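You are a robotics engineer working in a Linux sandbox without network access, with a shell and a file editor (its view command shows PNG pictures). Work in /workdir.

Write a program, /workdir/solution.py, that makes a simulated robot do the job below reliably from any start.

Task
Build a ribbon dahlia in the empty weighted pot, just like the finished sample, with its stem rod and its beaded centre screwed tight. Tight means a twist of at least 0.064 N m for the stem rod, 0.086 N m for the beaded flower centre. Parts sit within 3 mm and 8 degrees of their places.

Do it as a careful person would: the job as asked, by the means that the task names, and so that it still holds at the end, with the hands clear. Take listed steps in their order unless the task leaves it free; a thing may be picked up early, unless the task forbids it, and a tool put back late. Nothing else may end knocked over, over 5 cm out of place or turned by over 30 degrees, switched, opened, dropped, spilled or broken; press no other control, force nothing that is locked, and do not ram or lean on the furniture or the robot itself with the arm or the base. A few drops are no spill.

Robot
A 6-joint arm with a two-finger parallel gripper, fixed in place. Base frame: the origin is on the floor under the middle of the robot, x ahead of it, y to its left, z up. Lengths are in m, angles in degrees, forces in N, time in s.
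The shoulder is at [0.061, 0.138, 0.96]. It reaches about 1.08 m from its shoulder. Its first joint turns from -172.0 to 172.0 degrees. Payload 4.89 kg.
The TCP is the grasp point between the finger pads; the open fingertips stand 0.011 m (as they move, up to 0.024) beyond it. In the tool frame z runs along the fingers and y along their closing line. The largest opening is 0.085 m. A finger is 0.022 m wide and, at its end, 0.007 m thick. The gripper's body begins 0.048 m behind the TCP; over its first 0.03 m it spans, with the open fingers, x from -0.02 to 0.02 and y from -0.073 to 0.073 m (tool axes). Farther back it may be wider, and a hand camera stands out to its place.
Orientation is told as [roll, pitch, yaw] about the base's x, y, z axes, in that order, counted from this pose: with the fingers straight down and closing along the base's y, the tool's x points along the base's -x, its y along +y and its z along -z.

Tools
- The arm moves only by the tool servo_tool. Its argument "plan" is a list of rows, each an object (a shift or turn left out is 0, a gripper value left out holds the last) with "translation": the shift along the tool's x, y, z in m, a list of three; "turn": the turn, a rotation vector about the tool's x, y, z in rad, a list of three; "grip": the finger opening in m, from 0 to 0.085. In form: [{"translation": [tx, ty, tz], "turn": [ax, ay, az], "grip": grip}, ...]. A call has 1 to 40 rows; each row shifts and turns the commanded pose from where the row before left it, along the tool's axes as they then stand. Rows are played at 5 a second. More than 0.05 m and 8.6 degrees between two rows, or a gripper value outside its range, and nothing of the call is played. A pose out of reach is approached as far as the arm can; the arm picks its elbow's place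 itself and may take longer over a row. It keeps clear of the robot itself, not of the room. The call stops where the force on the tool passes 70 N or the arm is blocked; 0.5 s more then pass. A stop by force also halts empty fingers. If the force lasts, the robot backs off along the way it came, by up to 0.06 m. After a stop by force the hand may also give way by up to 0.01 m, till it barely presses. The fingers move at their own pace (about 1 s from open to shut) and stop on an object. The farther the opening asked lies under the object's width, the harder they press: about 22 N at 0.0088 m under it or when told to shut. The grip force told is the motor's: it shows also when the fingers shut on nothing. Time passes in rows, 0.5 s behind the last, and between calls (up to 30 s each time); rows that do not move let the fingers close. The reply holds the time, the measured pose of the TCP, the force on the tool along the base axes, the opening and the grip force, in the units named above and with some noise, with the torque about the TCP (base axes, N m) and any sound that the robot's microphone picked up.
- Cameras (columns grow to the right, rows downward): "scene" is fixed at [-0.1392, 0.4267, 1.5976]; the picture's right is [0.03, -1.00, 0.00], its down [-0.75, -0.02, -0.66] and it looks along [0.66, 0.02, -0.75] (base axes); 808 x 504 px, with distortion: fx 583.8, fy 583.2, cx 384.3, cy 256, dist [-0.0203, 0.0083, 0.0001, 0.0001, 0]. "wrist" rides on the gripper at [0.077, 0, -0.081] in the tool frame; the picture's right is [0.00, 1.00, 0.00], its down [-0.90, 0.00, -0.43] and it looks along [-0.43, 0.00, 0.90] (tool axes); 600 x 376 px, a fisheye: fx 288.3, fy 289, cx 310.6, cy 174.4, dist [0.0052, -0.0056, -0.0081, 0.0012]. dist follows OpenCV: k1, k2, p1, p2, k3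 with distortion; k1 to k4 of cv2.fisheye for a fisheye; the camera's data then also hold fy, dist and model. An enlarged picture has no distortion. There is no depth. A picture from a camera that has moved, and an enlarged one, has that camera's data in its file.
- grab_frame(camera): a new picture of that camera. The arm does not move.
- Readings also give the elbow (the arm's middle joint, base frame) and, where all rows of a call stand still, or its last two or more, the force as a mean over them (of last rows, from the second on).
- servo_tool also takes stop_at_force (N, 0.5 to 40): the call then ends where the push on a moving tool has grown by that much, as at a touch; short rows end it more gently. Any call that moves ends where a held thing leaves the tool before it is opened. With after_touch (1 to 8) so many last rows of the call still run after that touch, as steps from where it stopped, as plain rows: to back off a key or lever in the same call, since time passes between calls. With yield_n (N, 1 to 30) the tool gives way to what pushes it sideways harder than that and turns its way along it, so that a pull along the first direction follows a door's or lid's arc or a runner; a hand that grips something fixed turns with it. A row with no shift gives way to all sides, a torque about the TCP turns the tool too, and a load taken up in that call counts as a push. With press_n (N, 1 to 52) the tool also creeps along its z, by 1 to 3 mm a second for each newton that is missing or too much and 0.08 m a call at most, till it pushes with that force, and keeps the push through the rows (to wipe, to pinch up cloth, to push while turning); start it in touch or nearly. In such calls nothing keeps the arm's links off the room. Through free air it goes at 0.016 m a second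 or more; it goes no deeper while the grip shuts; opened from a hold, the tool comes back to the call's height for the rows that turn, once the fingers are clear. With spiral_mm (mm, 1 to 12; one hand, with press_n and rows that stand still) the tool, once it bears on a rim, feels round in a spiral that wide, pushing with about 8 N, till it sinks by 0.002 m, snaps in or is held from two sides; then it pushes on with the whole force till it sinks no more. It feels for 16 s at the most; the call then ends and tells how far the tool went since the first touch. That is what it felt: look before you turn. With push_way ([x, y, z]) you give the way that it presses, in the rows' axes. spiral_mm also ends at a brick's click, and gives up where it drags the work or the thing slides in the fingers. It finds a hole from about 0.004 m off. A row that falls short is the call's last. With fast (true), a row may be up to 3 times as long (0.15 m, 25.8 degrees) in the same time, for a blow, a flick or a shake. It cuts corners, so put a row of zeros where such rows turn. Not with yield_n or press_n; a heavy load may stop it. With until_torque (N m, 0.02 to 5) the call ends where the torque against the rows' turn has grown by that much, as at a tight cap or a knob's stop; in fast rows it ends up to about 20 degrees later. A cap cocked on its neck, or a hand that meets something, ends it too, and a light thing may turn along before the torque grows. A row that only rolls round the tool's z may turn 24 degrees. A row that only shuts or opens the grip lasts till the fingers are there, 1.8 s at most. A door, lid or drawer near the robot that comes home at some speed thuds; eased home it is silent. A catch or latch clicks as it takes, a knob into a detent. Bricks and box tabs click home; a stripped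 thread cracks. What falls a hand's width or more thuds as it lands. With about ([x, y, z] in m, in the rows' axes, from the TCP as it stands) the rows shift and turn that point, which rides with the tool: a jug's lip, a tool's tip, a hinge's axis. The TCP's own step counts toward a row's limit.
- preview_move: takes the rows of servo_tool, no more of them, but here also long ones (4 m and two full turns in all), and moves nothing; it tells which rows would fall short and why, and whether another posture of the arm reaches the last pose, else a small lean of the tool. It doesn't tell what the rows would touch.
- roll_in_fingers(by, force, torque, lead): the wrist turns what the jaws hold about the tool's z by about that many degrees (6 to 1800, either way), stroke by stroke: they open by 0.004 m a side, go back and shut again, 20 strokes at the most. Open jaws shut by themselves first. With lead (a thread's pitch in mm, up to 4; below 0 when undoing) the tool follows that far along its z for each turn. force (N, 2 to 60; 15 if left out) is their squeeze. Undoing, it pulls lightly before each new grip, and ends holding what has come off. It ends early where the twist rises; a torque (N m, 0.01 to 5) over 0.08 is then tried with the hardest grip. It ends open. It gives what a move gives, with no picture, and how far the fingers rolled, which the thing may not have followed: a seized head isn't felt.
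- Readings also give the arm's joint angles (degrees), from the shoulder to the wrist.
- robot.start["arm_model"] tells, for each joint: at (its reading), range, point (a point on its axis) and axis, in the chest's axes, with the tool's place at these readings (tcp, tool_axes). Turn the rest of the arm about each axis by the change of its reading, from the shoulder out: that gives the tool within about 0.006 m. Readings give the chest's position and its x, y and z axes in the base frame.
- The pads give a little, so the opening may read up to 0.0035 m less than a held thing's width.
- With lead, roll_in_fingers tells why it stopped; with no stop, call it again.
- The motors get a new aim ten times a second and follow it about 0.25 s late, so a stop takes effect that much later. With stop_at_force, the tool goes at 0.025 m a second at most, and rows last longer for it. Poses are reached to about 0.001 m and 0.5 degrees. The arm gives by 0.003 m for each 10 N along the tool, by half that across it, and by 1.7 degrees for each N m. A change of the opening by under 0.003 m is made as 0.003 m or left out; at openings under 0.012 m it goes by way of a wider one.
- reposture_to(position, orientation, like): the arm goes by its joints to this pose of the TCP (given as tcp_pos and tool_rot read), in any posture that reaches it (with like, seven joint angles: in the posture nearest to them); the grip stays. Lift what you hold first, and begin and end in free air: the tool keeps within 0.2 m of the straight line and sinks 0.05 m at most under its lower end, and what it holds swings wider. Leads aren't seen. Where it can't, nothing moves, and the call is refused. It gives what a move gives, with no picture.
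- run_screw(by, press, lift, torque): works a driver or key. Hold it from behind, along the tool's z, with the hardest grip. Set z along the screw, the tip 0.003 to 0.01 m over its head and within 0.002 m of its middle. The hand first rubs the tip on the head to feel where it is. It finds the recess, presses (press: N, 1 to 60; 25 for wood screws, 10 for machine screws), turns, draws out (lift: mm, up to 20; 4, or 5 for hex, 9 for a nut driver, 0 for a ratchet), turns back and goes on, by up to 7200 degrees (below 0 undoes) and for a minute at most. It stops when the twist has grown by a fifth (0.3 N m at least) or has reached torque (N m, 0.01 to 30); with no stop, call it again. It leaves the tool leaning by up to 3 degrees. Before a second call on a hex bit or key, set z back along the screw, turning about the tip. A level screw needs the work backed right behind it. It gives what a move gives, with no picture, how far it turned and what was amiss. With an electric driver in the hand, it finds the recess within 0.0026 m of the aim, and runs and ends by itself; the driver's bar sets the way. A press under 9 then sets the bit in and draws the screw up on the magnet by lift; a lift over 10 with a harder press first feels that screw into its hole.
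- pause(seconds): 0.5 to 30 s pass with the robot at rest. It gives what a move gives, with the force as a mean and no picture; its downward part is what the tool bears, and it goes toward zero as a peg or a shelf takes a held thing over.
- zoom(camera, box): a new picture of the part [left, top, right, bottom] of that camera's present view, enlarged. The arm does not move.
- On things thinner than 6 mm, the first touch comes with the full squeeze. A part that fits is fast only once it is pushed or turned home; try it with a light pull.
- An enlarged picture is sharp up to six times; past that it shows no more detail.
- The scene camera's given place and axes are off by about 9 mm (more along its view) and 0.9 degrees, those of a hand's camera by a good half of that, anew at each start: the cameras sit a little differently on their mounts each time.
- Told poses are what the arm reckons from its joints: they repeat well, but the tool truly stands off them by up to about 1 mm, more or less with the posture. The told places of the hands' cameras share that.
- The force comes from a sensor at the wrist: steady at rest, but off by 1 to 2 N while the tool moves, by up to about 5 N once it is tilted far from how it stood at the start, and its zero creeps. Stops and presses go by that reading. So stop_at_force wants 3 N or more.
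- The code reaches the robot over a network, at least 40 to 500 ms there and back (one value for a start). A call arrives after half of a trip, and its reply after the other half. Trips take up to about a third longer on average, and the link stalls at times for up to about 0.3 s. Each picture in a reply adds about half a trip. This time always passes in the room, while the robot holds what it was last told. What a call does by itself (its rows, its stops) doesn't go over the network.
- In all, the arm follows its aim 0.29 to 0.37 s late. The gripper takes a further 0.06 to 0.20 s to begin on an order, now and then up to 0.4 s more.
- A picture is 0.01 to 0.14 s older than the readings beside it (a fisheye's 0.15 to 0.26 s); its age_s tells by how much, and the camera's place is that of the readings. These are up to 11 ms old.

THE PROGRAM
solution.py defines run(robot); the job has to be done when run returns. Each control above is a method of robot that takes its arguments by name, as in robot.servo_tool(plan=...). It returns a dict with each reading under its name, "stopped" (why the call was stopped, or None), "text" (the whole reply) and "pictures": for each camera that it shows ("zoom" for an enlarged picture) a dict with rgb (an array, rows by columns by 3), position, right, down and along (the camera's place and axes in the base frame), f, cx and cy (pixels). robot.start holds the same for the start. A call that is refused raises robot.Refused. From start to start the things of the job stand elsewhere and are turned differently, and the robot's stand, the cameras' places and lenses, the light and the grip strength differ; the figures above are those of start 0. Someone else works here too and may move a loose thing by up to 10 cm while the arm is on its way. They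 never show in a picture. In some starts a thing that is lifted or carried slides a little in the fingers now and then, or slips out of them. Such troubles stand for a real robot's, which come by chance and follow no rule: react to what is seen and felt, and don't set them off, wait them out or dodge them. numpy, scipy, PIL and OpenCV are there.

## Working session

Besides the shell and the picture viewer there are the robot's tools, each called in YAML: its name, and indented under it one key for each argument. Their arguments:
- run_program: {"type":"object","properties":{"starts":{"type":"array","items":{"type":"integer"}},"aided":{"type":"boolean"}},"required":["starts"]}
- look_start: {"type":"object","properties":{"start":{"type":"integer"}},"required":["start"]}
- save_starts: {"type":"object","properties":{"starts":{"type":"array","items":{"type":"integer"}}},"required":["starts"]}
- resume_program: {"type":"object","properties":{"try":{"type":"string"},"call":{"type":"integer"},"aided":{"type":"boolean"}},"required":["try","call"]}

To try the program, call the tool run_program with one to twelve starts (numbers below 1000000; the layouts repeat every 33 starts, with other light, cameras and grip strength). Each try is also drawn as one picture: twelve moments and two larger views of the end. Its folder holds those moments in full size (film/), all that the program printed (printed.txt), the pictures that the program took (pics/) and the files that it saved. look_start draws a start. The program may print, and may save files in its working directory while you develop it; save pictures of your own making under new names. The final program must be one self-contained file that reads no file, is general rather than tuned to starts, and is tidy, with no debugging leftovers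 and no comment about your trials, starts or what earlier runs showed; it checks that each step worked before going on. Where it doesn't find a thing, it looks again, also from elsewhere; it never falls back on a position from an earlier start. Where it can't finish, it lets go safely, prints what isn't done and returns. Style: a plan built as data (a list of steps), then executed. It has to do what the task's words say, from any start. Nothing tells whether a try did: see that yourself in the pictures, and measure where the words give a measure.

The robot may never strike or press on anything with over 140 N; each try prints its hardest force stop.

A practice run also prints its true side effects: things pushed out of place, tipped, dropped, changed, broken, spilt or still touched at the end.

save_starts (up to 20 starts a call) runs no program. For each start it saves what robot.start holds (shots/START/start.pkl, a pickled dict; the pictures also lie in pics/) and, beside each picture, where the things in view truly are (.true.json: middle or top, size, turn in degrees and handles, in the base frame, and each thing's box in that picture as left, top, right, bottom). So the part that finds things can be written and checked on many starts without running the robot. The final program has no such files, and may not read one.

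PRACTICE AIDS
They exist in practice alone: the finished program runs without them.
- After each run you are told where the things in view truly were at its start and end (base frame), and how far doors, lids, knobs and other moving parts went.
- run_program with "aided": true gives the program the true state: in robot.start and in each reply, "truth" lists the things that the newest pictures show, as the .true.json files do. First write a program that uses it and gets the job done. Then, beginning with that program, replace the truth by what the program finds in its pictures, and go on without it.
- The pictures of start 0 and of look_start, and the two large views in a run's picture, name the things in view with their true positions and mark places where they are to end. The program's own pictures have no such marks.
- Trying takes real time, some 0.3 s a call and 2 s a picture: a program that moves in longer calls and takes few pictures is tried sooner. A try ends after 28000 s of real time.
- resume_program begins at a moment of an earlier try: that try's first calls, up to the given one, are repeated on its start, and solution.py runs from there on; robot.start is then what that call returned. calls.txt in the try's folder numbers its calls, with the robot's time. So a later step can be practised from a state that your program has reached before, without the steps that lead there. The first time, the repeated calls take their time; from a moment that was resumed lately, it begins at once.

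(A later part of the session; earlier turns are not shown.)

```bash
cd /workdir && diff -ru dev/src_032 src | head -900
```

```text
diff -ru dev/src_032/e_colour.py src/e_colour.py
--- dev/src_032/e_colour.py	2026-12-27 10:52:13.077320343 +0000
+++ src/e_colour.py	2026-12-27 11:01:59.321302680 +0000
@@ -75,12 +75,3 @@
         best = (misfit == ndimage.minimum_filter(misfit, 15)) & (misfit < 0.55)
         return [(float(misfit[cell]), grid[cell]) for cell in zip(*np.nonzero(best))]
 
-    def long_way(self, colour, placed, length):
-        """The direction across a thing's axis in which its colour reaches farthest."""
-        first, second = across(placed.axis)
-        angle = np.radians(np.arange(180))
-        ways = np.cos(angle)[:, None] * first + np.sin(angle)[:, None] * second
-        mask, _ = self.shows(colour, placed.top + np.linspace(-length, length, 60)[:, None, None] * ways)
-        reach = ndimage.gaussian_filter1d(mask.sum(axis=0), 8, mode="wrap")
-        return ways[np.argmax(reach)]
-
diff -ru dev/src_032/g_parts.py src/g_parts.py
--- dev/src_032/g_parts.py	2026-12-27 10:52:13.077083163 +0000
+++ src/g_parts.py	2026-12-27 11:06:02.662250996 +0000
@@ -2,6 +2,19 @@
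 # --------------------------------------------------------------------------- the parts
 
 @dataclass(frozen=True)
+class OnSide:
+    """How a part that has fallen over looks, and where a corner of the fingertips takes it."""
+    shape: Shape   # its depths count from the middle of the part's colour
+    middle: float  # from the part's top to that middle
+    along: float   # from the part's top to the corner
+    under: float   # from the part's axis down to the corner
+
+    def grasp(self, placed, slant):
+        return placing([-FINGER_HALF_WIDTH, 0, fingertip(0.0)], placed.below(self.along) - self.under * UP,
+                       facing(bearing_of(placed.axis), -slant))
+
+
+@dataclass(frozen=True)
 class Kind:
     """A kind of part: how it looks and how the fingers take it."""
     name: str
@@ -13,6 +26,7 @@
     widths: tuple      # least and greatest finger opening when it is held
     bearing: float     # how far under its top the middle line of the pads crosses its axis
     depth: float       # how far under its top the fingertips may come
+    on_side: OnSide = None
 
     @property
     def opening(self):
@@ -90,13 +104,20 @@
 ROD_SHAPE = replace(stem(FOOT_DEPTH, FOOT_RADIUS), arcs=((FOOT_RADIUS, ROD_STANDS),), grain=0.0007)
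 FOOT = Shape(rims=((FOOT_RADIUS, 0.0),), arcs=((FOOT_RADIUS, ROD_STANDS - FOOT_DEPTH),),
              sides=((ROD_RADIUS, -0.03, -0.008),), shown=150.0, grain=0.0007)
+FALLEN_ROD = OnSide(Shape(arcs=((FOOT_RADIUS, -0.007), (FOOT_RADIUS, 0.007)), grain=0.0006,
+                          sides=((ROD_RADIUS, -0.032, -0.012), (FOOT_RADIUS, -0.006, 0.006))), 0.169, 0.11, 0.005)
+FALLEN_SLEEVE = OnSide(Shape(arcs=((0.00646, -0.011), (0.00646, 0.011)), sides=((0.00646, -0.01, 0.01),)),
+                       0.011, 0.006, 0.005)
+FALLEN_CENTRE = OnSide(Shape(balls=((0.0121, 0.0),), arcs=((0.009, 0.0165),), sides=((0.009, 0.0095, 0.016),),
+                             grain=0.0009), 0.0115, 0.011, 0.009)
 HUB_WIDTHS = (0.0125, 0.0175)
+LEAF_OUT, LEAF_WIDTH, LEAF_ROOM = 0.032, 0.024, 0.06
 
 ROD = Kind("stem rod", "yellow", (1, 0.75, 0.22, 0, 0, 0), ROD_SHAPE,
-           0.184, FOOT_RADIUS, (0.003, 0.009), 0.016, 0.034)
+           0.184, FOOT_RADIUS, (0.003, 0.009), 0.016, 0.034, FALLEN_ROD)
 ROD_BY_FOOT = replace(ROD, widths=(0.015, 0.022), bearing=0.166, depth=0.175)
 SLEEVE = Kind("stem sleeve", "green", (0.93, 0.7, 0.2, 0.02, 0, 0), hub(0.00646, 0.0216),
-              0.022, 0.0065, (0.0095, 0.0155), 0.0, 0.014)
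+              0.022, 0.0065, (0.0095, 0.0155), 0.0, 0.014, FALLEN_SLEEVE)
 COLLAR = Kind("leaf collar", "green", (0.9, 0.87, 0.5, 0.38, 0.34, 0.29, 0.22, 0.16), hub(0.00696, 0.0136),
               0.014, 0.052, (0.0105, 0.0165), 0.0, 0.008)
 CALYX = Kind("calyx", "green", (0.85, 1, 1, 0.9, 0.45, 0.02, 0), Shape(rims=hub(0.00796, 0.0).rims),
@@ -109,6 +130,6 @@
                    shares=(0.5, 0.45, 0.95, 1, 0.85, 0.28, 0.02, 0.01))
 CENTRE = Kind("beaded centre", "yellow", (1, 1, 0.82, 0.12, 0, 0),
               Shape(balls=((0.0121, 0.0115),), arcs=((0.009, 0.028),), grain=0.0009),
-              0.028, 0.0125, (0.02, 0.027), 0.0115, 0.0185)
+              0.028, 0.0125, (0.02, 0.027), 0.0115, 0.0185, FALLEN_CENTRE)
 KINDS = (ROD, SLEEVE, COLLAR, CALYX, LARGEST, LARGE, MEDIUM, SMALL, SMALLEST, CENTRE)
 
diff -ru dev/src_032/h_bench.py src/h_bench.py
--- dev/src_032/h_bench.py	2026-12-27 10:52:13.077277383 +0000
+++ src/h_bench.py	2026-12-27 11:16:10.196474334 +0000
@@ -7,15 +7,19 @@
 MOUNT_VIEWS = ((0, 0, 0, (0, 0, 0.14)), (-55, 0, 0, (0, 0.04, 0.13)), (-110, 0, 0, (0, 0, 0.06)),
                (0, 5, 22, (0, 0, 0.09)), (0, 0, 0, (0, 0, 0.05)), (55, 0, 0, (0, -0.04, 0.13)),
                (110, 0, 0, (0, 0, 0.06)), (0, 5, -22, (0, 0, 0.09)), (0, 28, 0, (0, 0, 0.09)))
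+# Either end of a fallen sleeve may be its top; the arm takes it best with its top at these bearings.
+SLEEVE_TOPS = (*range(-30, 31, 10), *range(100, 141, 10), *range(-140, -89, 10))
 MAY_MOVE, WORK_AREA = 0.12, 0.62
 GOOD_SUPPORT = 0.6
 
 
 @dataclass(frozen=True)
 class Sighting:
-    """A part on the bench, and the colours round it."""
+    """A part on the bench, how well its outline fits, and the colours round it."""
     placed: Placed
+    support: float
     colours: ColourMap
+    fallen: bool = False
 
 
 def distinct(spots):
@@ -153,7 +157,7 @@
         return views
 
     def inspect(self, kind, place, colours, sides):
-        """The exact place and axis of a part of this kind at a spot, or None."""
+        """A sighting of a part of this kind that stands or leans at a spot, or None."""
         top = place + (kind.height - 0.011) * UP
         if kind is ROD:
             views = self.two_views(top, 0.06, [top, place], 0.022, sides)
@@ -171,9 +175,20 @@
                     for other in KINDS if other.colour == kind.colour}
             if fits[kind] > min(0.55, min(fits.values()) + 0.05):
                 return None
-        return Placed(placed.top, UP) if placed.tilt < (1.5 if kind is ROD else 4.0) else placed
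+        upright = placed.tilt < (1.5 if kind is ROD else 4.0)
+        return Sighting(Placed(placed.top, UP) if upright else placed, support, colours)
 
-    def search_near(self, kind, lead, sides, rejected):
+    def inspect_fallen(self, kind, place, colours, sides):
+        """A sighting of a part of this kind that lies on its side at a spot, or None."""
+        views = self.two_views(place, 0.085, place, 0.04, sides)
+        ways = SLEEVE_TOPS if kind is SLEEVE else range(0, 360, 10)
+        guesses = [Placed(place, toward(heading(place) + way)) for way in ways]
+        placed, support = locate(views, kind.on_side.shape, guesses, 0.02)
+        if support < GOOD_SUPPORT - 0.1 or abs(placed.tilt - 90) > 20 or not 0.003 < placed.top[2] - self.height < 0.05:
+            return None
+        return Sighting(Placed(placed.below(-kind.on_side.middle), placed.axis), support, colours, fallen=True)
+
+    def search_near(self, kind, lead, sides, rejected, may_lie):
         """A sighting of a part of this kind at a place or as far from it as it may have moved, or None."""
         for _ in range(2):
             self.look_at(lead + (0.173 if kind is ROD else 0.0) * UP, 0.06 if kind is ROD else 0.085, sides[0])
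@@ -183,9 +198,11 @@
                                if all(norm(place - other) > 0.015 for other in rejected)])
             if not places:
                 break
-            placed = self.inspect(kind, places[0], colours, sides)
-            if placed:
-                return Sighting(placed, colours)
+            sightings = [self.inspect(kind, places[0], colours, sides),
+                         may_lie and self.inspect_fallen(kind, places[0], colours, sides)]
+            if any(sightings):
+                self.leads[kind][0] = places[0]
+                return max(filter(None, sightings), key=lambda sighting: sighting.support)
             rejected.append(places[0])
         return None
 
@@ -200,11 +217,10 @@
             leads, rejected = self.leads_for(kind), []
             while leads:
                 with suppress(Trouble):
-                    sighting = self.search_near(kind, leads[0], sides, rejected)
+                    sighting = self.search_near(kind, leads[0], sides, rejected, kind.on_side and attempt > 0)
                     if sighting:
-                        leads[0] = level(sighting.placed.top) + self.part_level * UP
                         if kind is ROD:
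-                            self.space.put("rod", leads[0], (ROD_RADIUS, 0.0, sighting.placed.top[2]))
+                            self.space.put("rod", sighting.placed.top, (ROD_RADIUS, 0.0, sighting.placed.top[2]))
                         return sighting
                 leads.pop(0)
         raise Trouble(f"no {kind.name} is to be seen")
diff -ru dev/src_032/i_hand.py src/i_hand.py
--- dev/src_032/i_hand.py	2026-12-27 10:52:13.077155383 +0000
+++ src/i_hand.py	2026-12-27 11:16:10.196322014 +0000
@@ -22,24 +22,30 @@
         on_board = sighting.colours.shows("board", level(tips) + board_top * UP)[0]
         return float(np.mean(taken + 3 * on_board * (tips[..., 2] < board_top + 0.001)))
 
-    def choose_grasp(self, kind, sighting, usable, attempt):
-        """The easiest yaw and lean of the fingers that also let the part be put in its place."""
+    def grasps(self, kind, sighting, attempt):
+        """Poses that take a part, the easiest first, each with how far short of it the fingers may end."""
         placed = sighting.placed
+        if sighting.fallen:
+            return [(kind.on_side.grasp(placed, slant), 0.003) for slant in (45, 35, 25, 15)]
         outward, choices = heading(placed.top), []
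         for turned, lean in product(range(-150, 151, 10), range(-45, 46, 5)):
-            if kind.overlap(lean) > 0.0035:
-                pose = kind.grasp(placed, outward + turned, lean)
-                slant, closing = angle_between(pose.R[:, 2], -UP), abs(pose.R[2, 1])
+            pose = kind.grasp(placed, outward + turned, lean)
+            slant, closing = angle_between(pose.R[:, 2], -UP), abs(pose.R[2, 1])
+            lowest = pose.p[2] + (fingertip(kind.widths[0]) * pose.R[2, 2] - FINGER_HALF_WIDTH * abs(pose.R[2, 0])
+                                  - kind.opening / 2 * closing)
+            if kind.overlap(lean) > 0.0035 and lowest > self.bench.height + 0.0015:
                 cost = (abs(lean) / 25 + (slant / 45) ** 4 + 3 * closing + abs(turned - 50 * (attempt % 2)) / 200
                         + (0 if kind is ROD else 3 * self.clutter(kind, sighting, pose)))
-                choices.append((cost, outward + turned, lean, pose))
-        for _, yaw, lean, pose in sorted(choices, key=lambda choice: choice[0]):
-            lowest = pose.p[2] + (fingertip(kind.widths[0]) * pose.R[2, 2] - FINGER_HALF_WIDTH * abs(pose.R[2, 0])
-                                  - kind.opening / 2 * abs(pose.R[2, 1]))
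-            if (lowest > self.bench.height + 0.0015 and usable(placed.seen_from(pose), pose)
-                    and all(self.space.fits(near, kind.opening, but=("rod",))
-                            for near in (pose, pose.shifted(0.02 * UP), pose.backed(0.05)))):
-                return yaw, lean
+                choices.append((cost, pose, max(0.0015, kind.overlap(lean) - 0.004)))
+        return [choice[1:] for choice in sorted(choices, key=lambda choice: choice[0])]
+
+    def choose_grasp(self, kind, sighting, usable, attempt):
+        """The easiest grasp that the hand has room for, and that lets the part be put in its place."""
+        for pose, slack in self.grasps(kind, sighting, attempt):
+            if (all(self.space.fits(near, kind.opening, but=("rod",))
+                    for near in (pose, pose.shifted(0.02 * UP), pose.backed(0.05)))
+                    and usable(sighting.placed.seen_from(pose), pose)):
+                return pose, slack
         raise Trouble(f"the fingers cannot get at the {kind.name}")
 
     def seen_again(self, shape, guesses, reach, belief):
@@ -51,15 +57,15 @@
     def take(self, kind, sighting, usable, attempt):
         """Grips a part on the bench."""
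         arm, placed = self.arm, sighting.placed
-        yaw, lean = self.choose_grasp(kind, sighting, usable, attempt)
-        pose = kind.grasp(placed, yaw, lean)
-        above = pose.backed(0.05)
+        pose, slack = self.choose_grasp(kind, sighting, usable, attempt)
+        shape, mark = (kind.on_side.shape, kind.on_side.middle) if sighting.fallen else (kind.shape, 0.0)
+        above, shown = pose.backed(0.05), Placed(placed.below(mark), placed.axis)
         self.space.travel(above, kind.opening)
-        arm.settle(above, placed.seen_from(pose).top)
-        seen, support = self.seen_again(kind.shape, [placed], 0.004, near_to(placed, 0.0005, 1))
-        if support < GOOD_SUPPORT - 0.15 or norm(seen.top - placed.top) > 0.003:
+        arm.settle(above, shown.seen_from(pose).top)
+        seen, support = self.seen_again(shape, [shown], 0.004, near_to(shown, 0.0005, 1))
+        if support < GOOD_SUPPORT - 0.15 or norm(seen.top - shown.top) > 0.003:
             raise Trouble(f"the {kind.name} is no longer where it was")
-        if arm.probe(pose) > max(0.0015, kind.overlap(lean) - 0.004):
+        if arm.probe(pose) > slack:
             arm.move(above)
             raise Trouble(f"the fingers met something before they were round the {kind.name}")
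         arm.grip(0.0)
diff -ru dev/src_032/j_job.py src/j_job.py
--- dev/src_032/j_job.py	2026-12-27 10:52:13.077171483 +0000
+++ src/j_job.py	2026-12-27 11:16:10.196581324 +0000
@@ -10,8 +10,14 @@
 
 
 def leaves_of(colours, collar):
-    """The way that a collar's leaves point."""
-    return colours.long_way(COLLAR.colour, Placed(collar.below(0.006), collar.axis), COLLAR.radius)
+    """The way that a collar's leaves point: where their outline holds the most green."""
+    along, side = (grid.reshape(-1, 1, 1) for grid in np.meshgrid(np.linspace(-0.95, 0.95, 24), np.linspace(-1, 1, 7)))
+    out, aside = 0.008 * np.sign(along) + 0.044 * along, 0.011 * side * np.abs(np.sin(np.pi * along)) ** 0.7
+    first, second = across(collar.axis)
+    angle = np.radians(np.arange(180))[:, None]
+    ways = np.cos(angle) * first + np.sin(angle) * second
+    green, _ = colours.shows(COLLAR.colour, collar.below(0.006) + out * ways + aside * np.cross(collar.axis, ways))
+    return ways[np.argmax(ndimage.gaussian_filter1d(green.sum(axis=0), 3, mode="wrap"))]
 
 
 class Builder:
@@ -71,6 +77,10 @@
                 return placed.top[2] - top[2]
         raise PotMoved(f"the {kind.name} is not to be seen in its place")
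 
+    def see_leaves(self):
+        """The bearing of the leaves of a collar that is the highest part on the rod."""
+        return bearing_of(leaves_of(ColourMap(self.camera.wide(), self.bench.cast), Placed(self.seat, UP)))
+
     # ----- bringing a part to the pot
 
     def mouth(self, kind):
@@ -81,7 +91,8 @@
         """How far under its mouth a part's lower end is lowered in the fingers."""
         if kind in (ROD, CENTRE):
             return 0.007
-        depth = self.tip[2] - self.seat[2] - 0.009
+        camera_over = (CAMERA - held.below(kind.height)) @ held.axis
+        depth = self.tip[2] - max(self.seat[2] + 0.009, self.space.floor + 0.015 - camera_over)
         for behind, half_width in BODY_STEPS:
             room = (held.top[2] + behind) / -held.axis[2]
             if held.below(-room)[0] > -half_width:
@@ -295,6 +306,18 @@
         arm.move(arm.aim.backed(0.055), step=0.02)
         return done
 
+    def nudge_leaf(self, bearing):
+        """Narrows the fingers round a leaf of the highest collar, which turns it to their bearing."""
+        arm, depth = self.arm, 0.07
+        poses = [placing([0, 0, fingertip(LEAF_WIDTH)], self.seat - LEAF_OUT * toward(yaw) - 0.011 * UP,
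+                         facing(yaw, lean)) for lean in (15, 20, 25) for yaw in (bearing, bearing + 180)]
+        above = self.space.best([pose.backed(depth) for pose in poses
+                                 if self.space.fits(pose, LEAF_ROOM, ("flower",), 0.012)], LEAF_ROOM)
+        self.space.travel(above, LEAF_ROOM)
+        if arm.probe(above.backed(-depth)) < 0.001:
+            arm.follow([LEAF_WIDTH, LEAF_ROOM])
+        arm.move(above, step=0.02)
+
     # ----- the steps
 
     def find_pot(self):
@@ -348,14 +371,16 @@
             raise Trouble(f"the {kind.name} still stands {1000 * high:.1f} mm high")
 
     def tighten(self, kind, torque):
-        """Turns the rod or the centre by small steps until it twice resists with a torque."""
+        """Turns the rod or the centre by small steps until it resists with a torque, or steadily with nearly that."""
         def stroke(free, angle):
-            twists = [0.0, 0.0]
-            while angle > 0 and min(twists[-2:]) < torque:
+            twists = [0.0] * 8
+            while angle > 0:
                 piece = min(angle, 3.0 if twists[-1] > SNUG else 8.0)
                 twists.append(self.turn_held(free, piece))
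                 angle -= piece
-            return min(twists[-2:]) >= torque
+                if min(twists[-2:]) >= torque or np.mean(twists[-8:]) >= 0.85 * torque:
+                    return True
+            return False
 
         if self.attempt:
             self.see_on_pot(kind, self.screwed(kind).top)
@@ -399,9 +424,19 @@
             raise Trouble(f"the {kind.name} is not on the rod")
         self.stack.append(kind)
         self.note_flower()
-        if kind is COLLAR:
-            colours = ColourMap(self.camera.wide(), self.bench.cast)
-            self.leaves = bearing_of(leaves_of(colours, Placed(self.seat, UP))) + 90
+        if kind is COLLAR and self.stack.count(COLLAR) == 1:
+            self.leaves = self.see_leaves() + 90
+
+    def cross_leaves(self):
+        """Turns the upper collar until its leaves cross the lower ones."""
+        if self.attempt:
+            self.see_on_pot(COLLAR, self.seat)
+        for _ in range(5):
+            off = wrap(self.see_leaves() - self.leaves, 180)
+            if abs(off) <= 4:
+                return
+            self.nudge_leaf(self.leaves + off - np.clip(off, -20, 20))
+        raise Trouble("the upper leaves do not come to cross the lower ones")
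 
     def finish(self):
         high = self.see_on_pot(CENTRE, self.screwed(CENTRE).top)
diff -ru dev/src_032/k_plan.py src/k_plan.py
--- dev/src_032/k_plan.py	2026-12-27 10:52:13.077202863 +0000
+++ src/k_plan.py	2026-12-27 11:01:59.323154940 +0000
@@ -7,6 +7,11 @@
     name: str
     action: object
     details: tuple = ()
+    vital: bool = True  # whether the later steps depend on it
+
+
+def sliding(*kinds):
+    return [Step(f"slide the {kind.name} on the rod", Builder.slide_on, (kind,)) for kind in kinds]
 
 
 ATTEMPTS = 5
@@ -15,8 +20,9 @@
     Step("stand the stem rod in the pot", Builder.start_thread, (ROD,)),
     Step("screw the stem rod down", Builder.screw_down, (ROD, 60.0)),
     Step("tighten the stem rod", Builder.tighten, (ROD, 0.13)),
-    *(Step(f"slide the {kind.name} on the rod", Builder.slide_on, (kind,))
-      for kind in (SLEEVE, COLLAR, SLEEVE, COLLAR, CALYX, LARGEST, LARGE, MEDIUM, SMALL, SMALLEST)),
+    *sliding(SLEEVE, COLLAR, SLEEVE, COLLAR),
+    Step("cross the leaves", Builder.cross_leaves, vital=False),
+    *sliding(CALYX, LARGEST, LARGE, MEDIUM, SMALL, SMALLEST),
     Step("set the beaded centre on the rod", Builder.start_thread, (CENTRE,)),
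     Step("screw the beaded centre down", Builder.screw_down, (CENTRE, 100.0)),
     Step("tighten the beaded centre", Builder.tighten, (CENTRE, 0.15)),
@@ -24,19 +30,25 @@
 ]
 
 
+def carried_out(builder, step):
+    """Tries a step a few times; tells whether it worked."""
+    for builder.attempt in range(ATTEMPTS):
+        try:
+            step.action(builder, *step.details)
+            return True
+        except Trouble as trouble:
+            print(f"{step.name}: {trouble}")
+            with suppress(Trouble):
+                builder.recover(trouble)
+    return False
+
+
 def run(robot):
-    builder = Builder(robot)
+    builder, undone = Builder(robot), []
     for number, step in enumerate(PLAN):
-        for builder.attempt in range(ATTEMPTS):
-            try:
-                step.action(builder, *step.details)
+        if not carried_out(builder, step):
+            undone += PLAN[number:] if step.vital else [step]
+            if step.vital:
+                builder.give_up()
                 break
-            except Trouble as trouble:
-                print(f"{step.name}: {trouble}")
-                with suppress(Trouble):
-                    builder.recover(trouble)
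-        else:
-            builder.give_up()
-            print("Not done:", "; ".join(later.name for later in PLAN[number:]))
-            return
-    print("The dahlia is built.")
+    print("Not done: " + "; ".join(step.name for step in undone) if undone else "The dahlia is built.")
```

```bash
cd /workdir && cat src/a_geometry.py src/b_arm.py src/c_camera.py src/f_travel.py src/g_parts.py
```

```text
"""Builds a ribbon dahlia in the empty pot, like the finished sample.

The hand camera maps the bench and finds each part by its colour and size. Close
pictures then give the place and the axis of the part's hub, on the bench and again
in the fingers. The job itself is the list PLAN at the end of this file.
Lengths are in m and angles in degrees.
"""
from contextlib import suppress
from dataclasses import dataclass, replace
from itertools import islice, product

import cv2
import numpy as np
from scipy import ndimage
from scipy.optimize import least_squares
from scipy.spatial.transform import Rotation

UP = np.array([0.0, 0.0, 1.0])
FINGERS_DOWN = np.diag([-1.0, 1.0, -1.0])


class Trouble(Exception):
    """A step did not work; the message says what was seen or felt."""


class PotMoved(Trouble):
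    """The pot is not seen where it last stood."""


# --------------------------------------------------------------------------- geometry

def norm(v):
    return np.linalg.norm(v, axis=-1)


def unit(v):
    v = np.asarray(v, float)
    return v / np.maximum(norm(v), 1e-12)[..., None]


def level(v):
    return np.asarray(v, float) * [1.0, 1.0, 0.0]


def bearing_of(v):
    return np.degrees(np.arctan2(v[1], v[0]))


def toward(bearing):
    return np.array([np.cos(np.radians(bearing)), np.sin(np.radians(bearing)), 0.0])


def wrap(angle, period=360.0):
    return (angle + period / 2) % period - period / 2


def angle_between(a, b):
    return np.degrees(np.arccos(np.clip(unit(a) @ unit(b), -1.0, 1.0)))


def rotation(vector):
    return cv2.Rodrigues(np.array(vector, float))[0]


def turn(axis, angle):
    return rotation(unit(axis) * np.radians(angle))


def swing(a, b):
    """Rotation vector of the shortest turn from direction a to direction b."""
    return unit(np.cross(a, b)) * np.radians(angle_between(a, b))


def across(axis):
    """Two unit vectors at right angles to the axis and to each other."""
    first = unit(np.cross(axis, np.eye(3)[np.argmin(np.abs(axis))]))
    return first, np.cross(axis, first)


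def facing(yaw, lean=0.0):
    """Tool axes for fingers that point down and lean toward the bearing yaw."""
    return turn(UP, yaw) @ turn([0, 1, 0], -lean) @ FINGERS_DOWN


@dataclass(frozen=True, eq=False)
class Pose:
    """Place and axes of the tool."""
    p: np.ndarray
    R: np.ndarray

    def to_world(self, local):
        return self.p + np.asarray(local) @ self.R.T

    def to_local(self, world):
        return (np.asarray(world) - self.p) @ self.R

    def shifted(self, shift):
        return Pose(self.p + shift, self.R)

    def backed(self, distance):
        """This pose, drawn back along the fingers."""
        return self.shifted(-distance * self.R[:, 2])

    def turned(self, point, angle):
        """This pose, turned about the upright line through a point."""
        spin = turn(UP, angle)
        return Pose(point + spin @ (self.p - point), spin @ self.R)


def uprighting(axis, yaw):
    """Tool axes, at about this yaw, that set an axis of the tool frame upright."""
    return facing(yaw) @ rotation(swing(axis, -UP))


def placing(local, world, R):
    """The pose with axes R that brings a point of the tool frame to a place."""
    return Pose(np.asarray(world) - R @ local, R)


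def arc(pose, point, angle):
    """Poses along a turn about the upright line through a point."""
    count = max(1, int(np.ceil(abs(angle) / 8.0)))
    return [pose.turned(point, angle * (k + 1) / count) for k in range(count)]


@dataclass(frozen=True, eq=False)
class Placed:
    """Where a round thing is: the middle of its top, and the axis that points out of it."""
    top: np.ndarray
    axis: np.ndarray

    @property
    def tilt(self):
        return angle_between(self.axis, UP)

    def below(self, depth):
        return self.top - depth * self.axis

    def shifted(self, shift):
        return Placed(self.top + shift, self.axis)

    def seen_from(self, pose):
        return Placed(pose.to_local(self.top), self.axis @ pose.R)

    def carried_to(self, pose):
        return Placed(pose.to_world(self.top), pose.R @ self.axis)


# --------------------------------------------------------------------------- the arm

SHOULDER = np.array([0.06, 0.0, 0.96])
SIDE_OFFSET, WRIST_OFFSET, WRIST_TO_TCP = 0.133, 0.1, 0.242
MAX_STRETCH, MAX_ROLL = 0.806, 160.0
FULL_OPENING, FINGER_HALF_WIDTH, PALM = 0.085, 0.011, 0.048
CAMERA = np.array([0.077, 0.0, -0.081])


def heading(point):
    """Angle of the first joint when the wrist stands over a point."""
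    flat = level(point - SHOULDER)
    return bearing_of(flat) - np.degrees(np.arcsin(min(1.0, SIDE_OFFSET / norm(flat))))


def wrist_joints(pose):
    """Middles of the three wrist joints, from the hand inward."""
    last = pose.p - WRIST_TO_TCP * pose.R[:, 2]
    left = toward(heading(last) + 90)
    middle = last - WRIST_OFFSET * unit(np.cross(pose.R[:, 2], left))
    return last, middle, middle - SIDE_OFFSET * left


def lean_and_yaw(pose):
    """The tool's lean as a rotation vector, and its yaw, within half a turn of the arm's."""
    lean = swing(UP, -pose.R[:, 2])
    yaw = bearing_of((rotation(-lean) @ pose.R @ FINGERS_DOWN)[:, 0])
    arm = heading(pose.p - WRIST_TO_TCP * pose.R[:, 2])
    return lean, arm + wrap(yaw - arm)


def reachable(pose, spare=0.0):
    last, middle, first = wrist_joints(pose)
    outward, hand = unit(last - middle), -pose.R[:, 0]
    return (0.25 < norm(first - SHOULDER) < MAX_STRETCH - spare
            and angle_between(outward, hand) < MAX_ROLL - 600 * max(spare, 0.0)
            and abs(pose.R[:, 2] @ unit(middle - first)) < 0.85)


def fingertip(opening):
    """How far the fingertips stand beyond the TCP at an opening."""
    return float(np.interp(opening, [0.0, 0.03, 0.05, 0.06, 0.07, 0.076, 0.085],
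                           [0.024, 0.024, 0.0225, 0.021, 0.018, 0.016, 0.011]))


def line(start, end, step=0.045, angle=8.0):
    """Poses along the straight way from one pose to another, without the first."""
    (lean0, yaw0), (lean1, yaw1) = lean_and_yaw(start), lean_and_yaw(end)
    turning = abs(yaw1 - yaw0) + np.degrees(norm(lean1 - lean0))
    count = max(1, int(np.ceil(max(norm(end.p - start.p) / step, turning / angle))))
    return [Pose(start.p + s * (end.p - start.p),
                 rotation(lean0 + s * (lean1 - lean0)) @ facing(yaw0 + s * (yaw1 - yaw0)))
            for s in np.arange(1, count + 1) / count]


class Arm:
    """Sends absolute poses as servo rows, and keeps the newest readings."""

    def __init__(self, robot):
        self.robot = robot
        self.read(robot.start)
        self.aim = self.pose
        self.opening = self.width

    def read(self, reply):
        axes = Rotation.from_euler("xyz", reply["tool_rot"], degrees=True).as_matrix()
        self.pose = Pose(np.array(reply["tcp_pos"], float), axes @ FINGERS_DOWN)
        self.wrench = np.array([reply["ft_force"], reply["ft_torque"]], float) @ self.pose.R
        self.width = reply["grip_width"]
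        return reply

    def follow(self, steps, touch=None):
        """Plays poses and finger openings in turn. Tells whether a touch of this force ended it."""
        rows = []
        for step in steps:
            if isinstance(step, Pose):
                shift = self.aim.to_local(step.p)
                spin = Rotation.from_matrix(self.aim.R.T @ step.R).as_rotvec()
                rows.append({"translation": shift.round(7).tolist(), "turn": spin.round(7).tolist()})
                self.aim = step
            else:
                self.opening = float(step)
                rows.append({"grip": self.opening})
        limits = {"stop_at_force": touch} if touch else {}
        for first in range(0, len(rows), 40):
            try:
                reply = self.read(self.robot.servo_tool(plan=rows[first:first + 40], **limits))
            except self.robot.Refused as refusal:
                self.aim = self.pose
                raise Trouble(f"the arm refused a move ({refusal})") from refusal
            if reply["stopped"] or "out of reach" in reply["text"]:
                miss, self.aim = norm(self.aim.p - self.pose.p), self.pose
                if touch and "force" in (reply["stopped"] or ""):
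                    return True
                if reply["stopped"] or miss > 0.01 or first + 40 < len(rows):
                    raise Trouble(f"the arm did not get there ({reply['stopped'] or 'out of reach'})")
        return False

    def move(self, pose, step=0.045):
        self.follow(line(self.aim, pose, step))

    def grip(self, opening):
        self.follow([opening])

    def feel(self, count=2):
        """Steadies the force and torque, kept in the tool's axes, by more readings at rest."""
        readings = []
        for _ in range(count):
            self.follow([self.aim])
            readings.append(self.wrench)
        self.wrench = np.mean(readings, axis=0)
        return self.wrench

    def load_since(self, free, point):
        """The upward push, and the twist about the upright through a point, since a reading."""
        force, torque = (self.wrench - free) @ self.pose.R.T
        return force[2], (torque + np.cross(self.pose.p - point, force))[2]

    def settle(self, pose, point=(0.0, 0.0, 0.0)):
        """Goes to a nearby pose, and corrects until a point of the tool frame is in place."""
        goal = pose.to_world(point)
        self.move(pose, step=0.02)
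        for _ in range(3):
            miss = goal - self.pose.to_world(point)
            if np.abs(miss).max() < 0.00062:
                break
            self.aim = self.pose
            askew = angle_between(self.pose.R[:, 2], pose.R[:, 2]) > 0.45
            self.move(pose if askew else self.pose.shifted(miss))

    def probe(self, pose, touch=4.0):
        """Goes slowly to a pose unless something is in the way; returns how far short it ends."""
        way, short = unit(pose.p - self.aim.p), np.inf
        for _ in range(6):
            if not self.follow(line(self.aim, pose, step=0.005), touch):
                return 0.0
            short, before = float((pose.p - self.pose.p) @ way), short
            if short < 0.001 or short > before - 0.001:
                break
        return max(short, 0.0)

# --------------------------------------------------------------------------- pictures

class View:
    """A picture and its camera. A mount (shift and turn, tool axes) corrects the told camera."""

    def __init__(self, picture, tool=None, mount=None):
        self.picture, self.tool = picture, tool
        self.rgb = picture["rgb"]
        self.eye = np.array(picture["position"], float)
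        self.axes = np.stack([picture["right"], picture["down"], picture["along"]], axis=1)
        self.focal = np.array([picture["f"], picture.get("fy", picture["f"])])
        self.middle = np.array([picture["cx"], picture["cy"]])
        if mount is not None:
            self.eye = self.eye + tool.R @ mount[:3]
            self.axes = rotation(tool.R @ mount[3:]) @ self.axes

    def pixels(self, points):
        local = (np.asarray(points) - self.eye) @ self.axes
        flat, depth = local[..., :2], local[..., 2:]
        if self.picture.get("model") == "fisheye":
            radius = np.maximum(norm(flat), 1e-9)[..., None]
            angle = np.arctan2(radius, depth)
            bend = np.polyval([*self.picture["dist"][::-1], 1.0], angle ** 2)
            flat = flat / radius * angle * bend
        else:
            flat = flat / np.maximum(depth, 1e-6)
        return self.middle + self.focal * flat

    def ray(self, pixel):
        """Direction through a pixel of a picture without distortion."""
        return unit(self.axes @ [*((pixel - self.middle) / self.focal), 1.0])

    def scale(self, point):
        """Pixels per metre at a point."""
        return self.focal[0] / norm(point - self.eye)

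    def inside(self, pixels):
        return np.all((pixels >= 1) & (pixels <= np.array(self.rgb.shape[1::-1]) - 2), axis=-1)


def sample(image, pixels):
    return cv2.remap(image, pixels.astype(np.float32), None, cv2.INTER_LINEAR,
                     borderMode=cv2.BORDER_REPLICATE)


class HandCamera:
    """Takes pictures with the wrist camera, corrected by its measured mount."""

    def __init__(self, robot, arm):
        self.robot, self.arm = robot, arm
        self.mount = np.zeros(6)
        self.wide()

    def wide(self):
        reply = self.robot.grab_frame(camera="wrist")
        self.newest = View(reply["pictures"]["wrist"], self.arm.pose, self.mount)
        return self.newest

    def zoom(self, box):
        reply = self.robot.zoom(camera="wrist", box=[float(b) for b in box])
        return View(reply["pictures"]["zoom"], self.arm.pose, self.mount)

    def close_up(self, points, margin):
        """An enlarged picture that holds the points and a margin round them."""
        points = self.newest.tool.to_world(self.arm.pose.to_local(np.atleast_2d(points)))
        pixels = self.newest.pixels(points)
        size = np.array(self.newest.rgb.shape[1::-1])
        room = np.array([[margin * self.newest.scale(point)] for point in points])
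        low, high = (pixels - room).min(axis=0), (pixels + room).max(axis=0)
        half = np.clip((high - low).max() / 2, 45, size[1] / 2)
        middle = np.clip((low + high) / 2, half, size - half)
        return self.zoom([*(middle - half), *(middle + half)])


# --------------------------------------------------------------------------- keeping clear

def body_balls(pose, opening):
    """Balls (middles and radii) that cover the hand, its camera and the wrist; fingers first."""
    half, balls = opening / 2, []
    for side in (-1, 1):
        balls += [(0, side * (half + 0.002), fingertip(opening) - 0.012, 0.012),
                  (0, side * (half + 0.012), -0.02, 0.018)]
    balls += [(0, side * (0.043 + 0.12 * opening), -0.055, 0.021) for side in (-1, 1)]
    balls += [(0, 0, -0.07, 0.03), (0, 0, -0.11, 0.042), (0, 0, -0.17, 0.045),
              (CAMERA[0], 0, CAMERA[2] - 0.012, 0.028)]
    balls = np.array(balls)
    last, middle, first = wrist_joints(pose)
    wrist = [last, middle, (middle + first) / 2, first, first + 0.2 * (first - middle),
             first + 0.08 * unit(SHOULDER - first), first + 0.16 * unit(SHOULDER - first)]
    return (np.vstack([pose.to_world(balls[:, :3]), wrist]),
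            np.concatenate([balls[:, 3], [0.046] * len(wrist)]))


class Space:
    """What stands on the bench, as upright cylinders over a floor that covers all low things."""

    def __init__(self, arm, floor):
        self.arm, self.floor = arm, floor
        self.things = {}
        self.load = np.zeros((0, 3))

    def put(self, name, point, *cylinders):
        """Notes a thing that is made of cylinders (radius, bottom, top) round a point."""
        self.things[name] = [(point[0], point[1], *cylinder) for cylinder in cylinders]

    def gaps(self, points, but=()):
        """How far each point is from the nearest thing."""
        gaps = points[:, 2] - (-np.inf if "floor" in but else self.floor)
        for name, cylinders in self.things.items():
            for x, y, radius, bottom, top in () if name in but else cylinders:
                aside = np.maximum(np.hypot(points[:, 0] - x, points[:, 1] - y) - radius, 0)
                above = np.maximum(np.maximum(points[:, 2] - top, bottom - points[:, 2]), 0)
                gaps = np.minimum(gaps, np.hypot(aside, above))
        return gaps

    def hides(self, eye, point):
        return self.gaps(np.linspace(eye, point, 100), but=("floor", "rod")).min() < 0.003

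    def clearance(self, pose, opening):
        middles, radii = body_balls(pose, opening)
        return float(np.concatenate([self.gaps(middles) - radii, self.gaps(pose.to_world(self.load))]).min())

    def fits(self, pose, opening, but=(), room=0.008, spare=0.0):
        """Whether the hand can work at a pose; its fingers may come down among the low things."""
        middles, radii = body_balls(pose, opening)
        return (reachable(pose, spare) and (self.gaps(middles, ("floor", *but)) - radii).min() > room + spare
                and (middles[4:, 2] - radii[4:]).min() > self.floor - 0.025 + spare)

    def best(self, choices, opening, room=0.012):
        """The first of some poses that the arm reaches with room to spare."""
        for pose in choices:
            if reachable(pose) and self.clearance(pose, opening) > room:
                return pose
        raise Trouble("the arm cannot get there")

    def shortfall(self, way, opening):
        """By how much a way comes nearer to things than it should."""
        ends = [(pose.p, min(self.clearance(pose, opening), 0.025)) for pose in (way[0], way[-1])]
        worst = 0.0
        for start, end in zip(way, way[1:]):
            for pose in line(start, end, step=0.015, angle=10.0)[:-1]:
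                if not reachable(pose, spare=-0.004):
                    return np.inf
                wanted = min([0.025] + [gap - 0.003 + 0.15 * norm(pose.p - p) for p, gap in ends])
                worst = max(worst, wanted - self.clearance(pose, opening))
        return worst

    def raised(self, pose, height, inward=0.0):
        """A pose at least so high, drawn toward the robot as far as the arm's reach needs."""
        back = -unit(level(pose.p - SHOULDER))
        via = Pose(level(pose.p) + max(height, pose.p[2]) * UP + inward * back, pose.R)
        for _ in range(60):
            if reachable(via, spare=-0.002):
                break
            via = via.shifted(0.005 * back)
        return via

    def ways(self, start, goal):
        """Ways from one pose to another, the shortest first."""
        ways = [[start, goal]]
        low, high = sorted((start.p[2], goal.p[2]))
        heights = [low + 0.05, high, high + 0.04, high + 0.1, self.floor + 0.25, self.floor + 0.35]
        for height, inward in product(heights, (0.0, 0.08, 0.2)):
            first, second = self.raised(start, height, inward), self.raised(goal, height, inward)
            middle = line(first, second, step=0.01)
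            middle = middle[len(middle) // 2]
            ways += [[start, first, goal], [start, second, goal], [start, middle, goal],
                     [start, first, second, goal]]
        return sorted(ways, key=lambda way: sum(norm(b.p - a.p) for a, b in zip(way, way[1:])))

    def travel(self, goal, opening=None, step=0.04):
        """Goes to a pose by the shortest way that keeps clear."""
        arm = self.arm
        widest = arm.width if opening is None else max(arm.width, opening)
        tried = []
        for way in self.ways(arm.aim, goal):
            tried.append((self.shortfall(way, widest), way))
            if tried[-1][0] <= 0:
                break
        short, way = min(tried, key=lambda entry: entry[0])
        if short > 0.015:
            raise Trouble("no clear way leads there")
        steps = []
        for start, end in zip(way, way[1:]):
            steps += line(start, end, step)
        if opening is not None and opening != arm.opening:
            steps.insert(len(steps) if opening > arm.opening else 0, opening)
        arm.follow(steps + [goal, goal])


def viewpoints(target, distance, turned=0.0):
    """Poses that have the target ahead of the fingers, the most upright first."""
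    outward = heading(target)
    for lean, more in product((0, 5, 10, 15, 20, 26, 32), (0.0, 0.03)):
        R = turn(toward(outward + 90), -lean) @ facing(outward + turned)
        yield placing([0, 0, distance + more], target, R)


# --------------------------------------------------------------------------- the parts

@dataclass(frozen=True)
class OnSide:
    """How a part that has fallen over looks, and where a corner of the fingertips takes it."""
    shape: Shape   # its depths count from the middle of the part's colour
    middle: float  # from the part's top to that middle
    along: float   # from the part's top to the corner
    under: float   # from the part's axis down to the corner

    def grasp(self, placed, slant):
        return placing([-FINGER_HALF_WIDTH, 0, fingertip(0.0)], placed.below(self.along) - self.under * UP,
                       facing(bearing_of(placed.axis), -slant))


@dataclass(frozen=True)
class Kind:
    """A kind of part: how it looks and how the fingers take it."""
    name: str
    colour: str
    shares: tuple      # of its colour, in the BANDS round its axis
    shape: Shape
    height: float      # of its hub
    radius: float      # over its petals or leaves
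    widths: tuple      # least and greatest finger opening when it is held
    bearing: float     # how far under its top the middle line of the pads crosses its axis
    depth: float       # how far under its top the fingertips may come
    on_side: OnSide = None

    @property
    def opening(self):
        return min(FULL_OPENING, self.widths[1] + (0.006 if self.widths[1] < 0.02 else 0.011))

    @property
    def is_wide(self):
        """Whether the fingers take it by its petals."""
        return self.widths[0] > 0.03

    @property
    def in_fingers(self):
        """The edges that show between the fingers, and how far under the top they begin."""
        if self.shape is ROD_SHAPE:
            return FOOT, FOOT_DEPTH
        return replace(self.shape, sides=(), rims=self.shape.rims and (*self.shape.rims, CHAMFER)), 0.0

    @property
    def on_pot(self):
        """The edges that show when it is in its place."""
        if self.shape is ROD_SHAPE or not self.shape.rims:
            return self.shape
        return Shape(rims=(self.shape.rims[0], CHAMFER), shown=115.0)

    def offset(self, lean):
        """How far toward the lower corner of leaning fingertips a short hub is taken."""
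        return float(np.clip(0.0003 * lean, -0.0045, 0.0045)) if self.depth < 0.009 and not self.is_wide else 0.0

    def overlap(self, lean):
        """How far the fingertips reach past the bearing point when they lean against the axis."""
        corner = (FINGER_HALF_WIDTH - abs(self.offset(lean))) * abs(np.sin(np.radians(lean)))
        return (self.depth - self.bearing - corner) / np.cos(np.radians(lean))

    def grasp(self, placed, yaw, lean):
        """The pose that takes the part; yaw and lean count from the part's own axis."""
        R = rotation(swing(UP, placed.axis)) @ facing(yaw, lean)
        pad = fingertip(np.mean(self.widths)) - self.overlap(lean)
        return placing([self.offset(lean), 0, pad], placed.below(self.bearing), R)

    def bulk(self, placed):
        """Points round the room that the part takes up."""
        first, second = across(placed.axis)
        rim = [self.radius * (np.cos(a) * first + np.sin(a) * second) for a in np.arange(12) * np.pi / 6]
        depths = np.linspace(0, self.height, 2 + int(self.height / 0.03))
        return np.array([placed.below(depth) + offset for depth in depths for offset in rim])


def hub(radius, shown):
    """A tube whose outside shows down to some depth."""
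    return Shape(rims=((radius, 0.0002), (0.00322, 0.0007)), arcs=((radius, shown),),
                 sides=((radius, 0.002, shown - 0.001),))


def ring(name, colour, outer_shares, *sizes):
    return Kind(f"{name} petal ring", colour, (0, 0.15, 0.8, 1, *outer_shares), hub(0.00798, 0.0107),
                0.013, *sizes)


def stem(length, base):
    """The rod's tip and shaft, down to the top of a hub of some radius."""
    cuts = np.linspace(0.001, length - 0.006, 2 + int(length / 0.05))
    rims = ((0.0019, 0.0), (base, length)) + (() if base == FOOT_RADIUS else ((CHAMFER[0], length),))
    return Shape(rims=rims, arcs=((ROD_RADIUS, 0.0083),), shown=180.0 if base == FOOT_RADIUS else 125.0,
                 sides=tuple((ROD_RADIUS, *ends) for ends in zip(cuts, cuts[1:])), grain=0.0006)


BENCH_GUESS, BOARD, LOW_THINGS = 0.76, 0.018, 0.062
POT_RADIUS, POT_HEIGHT, POT_SHARES = 0.053, 0.052, (0, 0, 0, 0, 0, 0, 0, 0.03, 0.68, 0.17, 0.02)
INSERT = Shape(rims=((0.008, 0.0), (0.004, 0.0)))
FLOWER_RADIUS, FLOWER_HEIGHT = 0.068, 0.198
CHAMFER = (0.004, 0.0001)
PITCH, THREAD = 0.001, 0.006
FULL_TURNS = 360 * THREAD / PITCH
ROD_RADIUS, ROD_STANDS, FOOT_RADIUS, FOOT_DEPTH = 0.003, 0.176, 0.0093, 0.162
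ROD_SHAPE = replace(stem(FOOT_DEPTH, FOOT_RADIUS), arcs=((FOOT_RADIUS, ROD_STANDS),), grain=0.0007)
FOOT = Shape(rims=((FOOT_RADIUS, 0.0),), arcs=((FOOT_RADIUS, ROD_STANDS - FOOT_DEPTH),),
             sides=((ROD_RADIUS, -0.03, -0.008),), shown=150.0, grain=0.0007)
FALLEN_ROD = OnSide(Shape(arcs=((FOOT_RADIUS, -0.007), (FOOT_RADIUS, 0.007)), grain=0.0006,
                          sides=((ROD_RADIUS, -0.032, -0.012), (FOOT_RADIUS, -0.006, 0.006))), 0.169, 0.11, 0.005)
FALLEN_SLEEVE = OnSide(Shape(arcs=((0.00646, -0.011), (0.00646, 0.011)), sides=((0.00646, -0.01, 0.01),)),
                       0.011, 0.006, 0.005)
FALLEN_CENTRE = OnSide(Shape(balls=((0.0121, 0.0),), arcs=((0.009, 0.0165),), sides=((0.009, 0.0095, 0.016),),
                             grain=0.0009), 0.0115, 0.011, 0.009)
HUB_WIDTHS = (0.0125, 0.0175)
LEAF_OUT, LEAF_WIDTH, LEAF_ROOM = 0.032, 0.024, 0.06

ROD = Kind("stem rod", "yellow", (1, 0.75, 0.22, 0, 0, 0), ROD_SHAPE,
           0.184, FOOT_RADIUS, (0.003, 0.009), 0.016, 0.034, FALLEN_ROD)
ROD_BY_FOOT = replace(ROD, widths=(0.015, 0.022), bearing=0.166, depth=0.175)
SLEEVE = Kind("stem sleeve", "green", (0.93, 0.7, 0.2, 0.02, 0, 0), hub(0.00646, 0.0216),
              0.022, 0.0065, (0.0095, 0.0155), 0.0, 0.014, FALLEN_SLEEVE)
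COLLAR = Kind("leaf collar", "green", (0.9, 0.87, 0.5, 0.38, 0.34, 0.29, 0.22, 0.16), hub(0.00696, 0.0136),
              0.014, 0.052, (0.0105, 0.0165), 0.0, 0.008)
CALYX = Kind("calyx", "green", (0.85, 1, 1, 0.9, 0.45, 0.02, 0), Shape(rims=hub(0.00796, 0.0).rims),
             0.015, 0.024, (0.036, 0.05), 0.001, 0.011)
LARGEST = ring("largest", "purple", (1, 1, 1, 1, 0.8, 0.21, 0), 0.066, HUB_WIDTHS, 0.0, 0.0074)
LARGE = ring("large", "purple", (1, 1, 1, 0.95, 0.39, 0.02, 0), 0.057, HUB_WIDTHS, 0.0, 0.007)
MEDIUM = ring("medium", "pink", (1, 1, 0.98, 0.53, 0.06, 0), 0.047, HUB_WIDTHS, 0.0, 0.006)
SMALL = ring("small", "pink", (1, 0.98, 0.5, 0.05, 0), 0.038, (0.062, 0.079), -0.007, 0.007)
SMALLEST = replace(ring("smallest", "beige", (), 0.0265, (0.043, 0.056), -0.005, 0.009),
                   shares=(0.5, 0.45, 0.95, 1, 0.85, 0.28, 0.02, 0.01))
CENTRE = Kind("beaded centre", "yellow", (1, 1, 0.82, 0.12, 0, 0),
              Shape(balls=((0.0121, 0.0115),), arcs=((0.009, 0.028),), grain=0.0009),
              0.028, 0.0125, (0.02, 0.027), 0.0115, 0.0185, FALLEN_CENTRE)
KINDS = (ROD, SLEEVE, COLLAR, CALYX, LARGEST, LARGE, MEDIUM, SMALL, SMALLEST, CENTRE)
```

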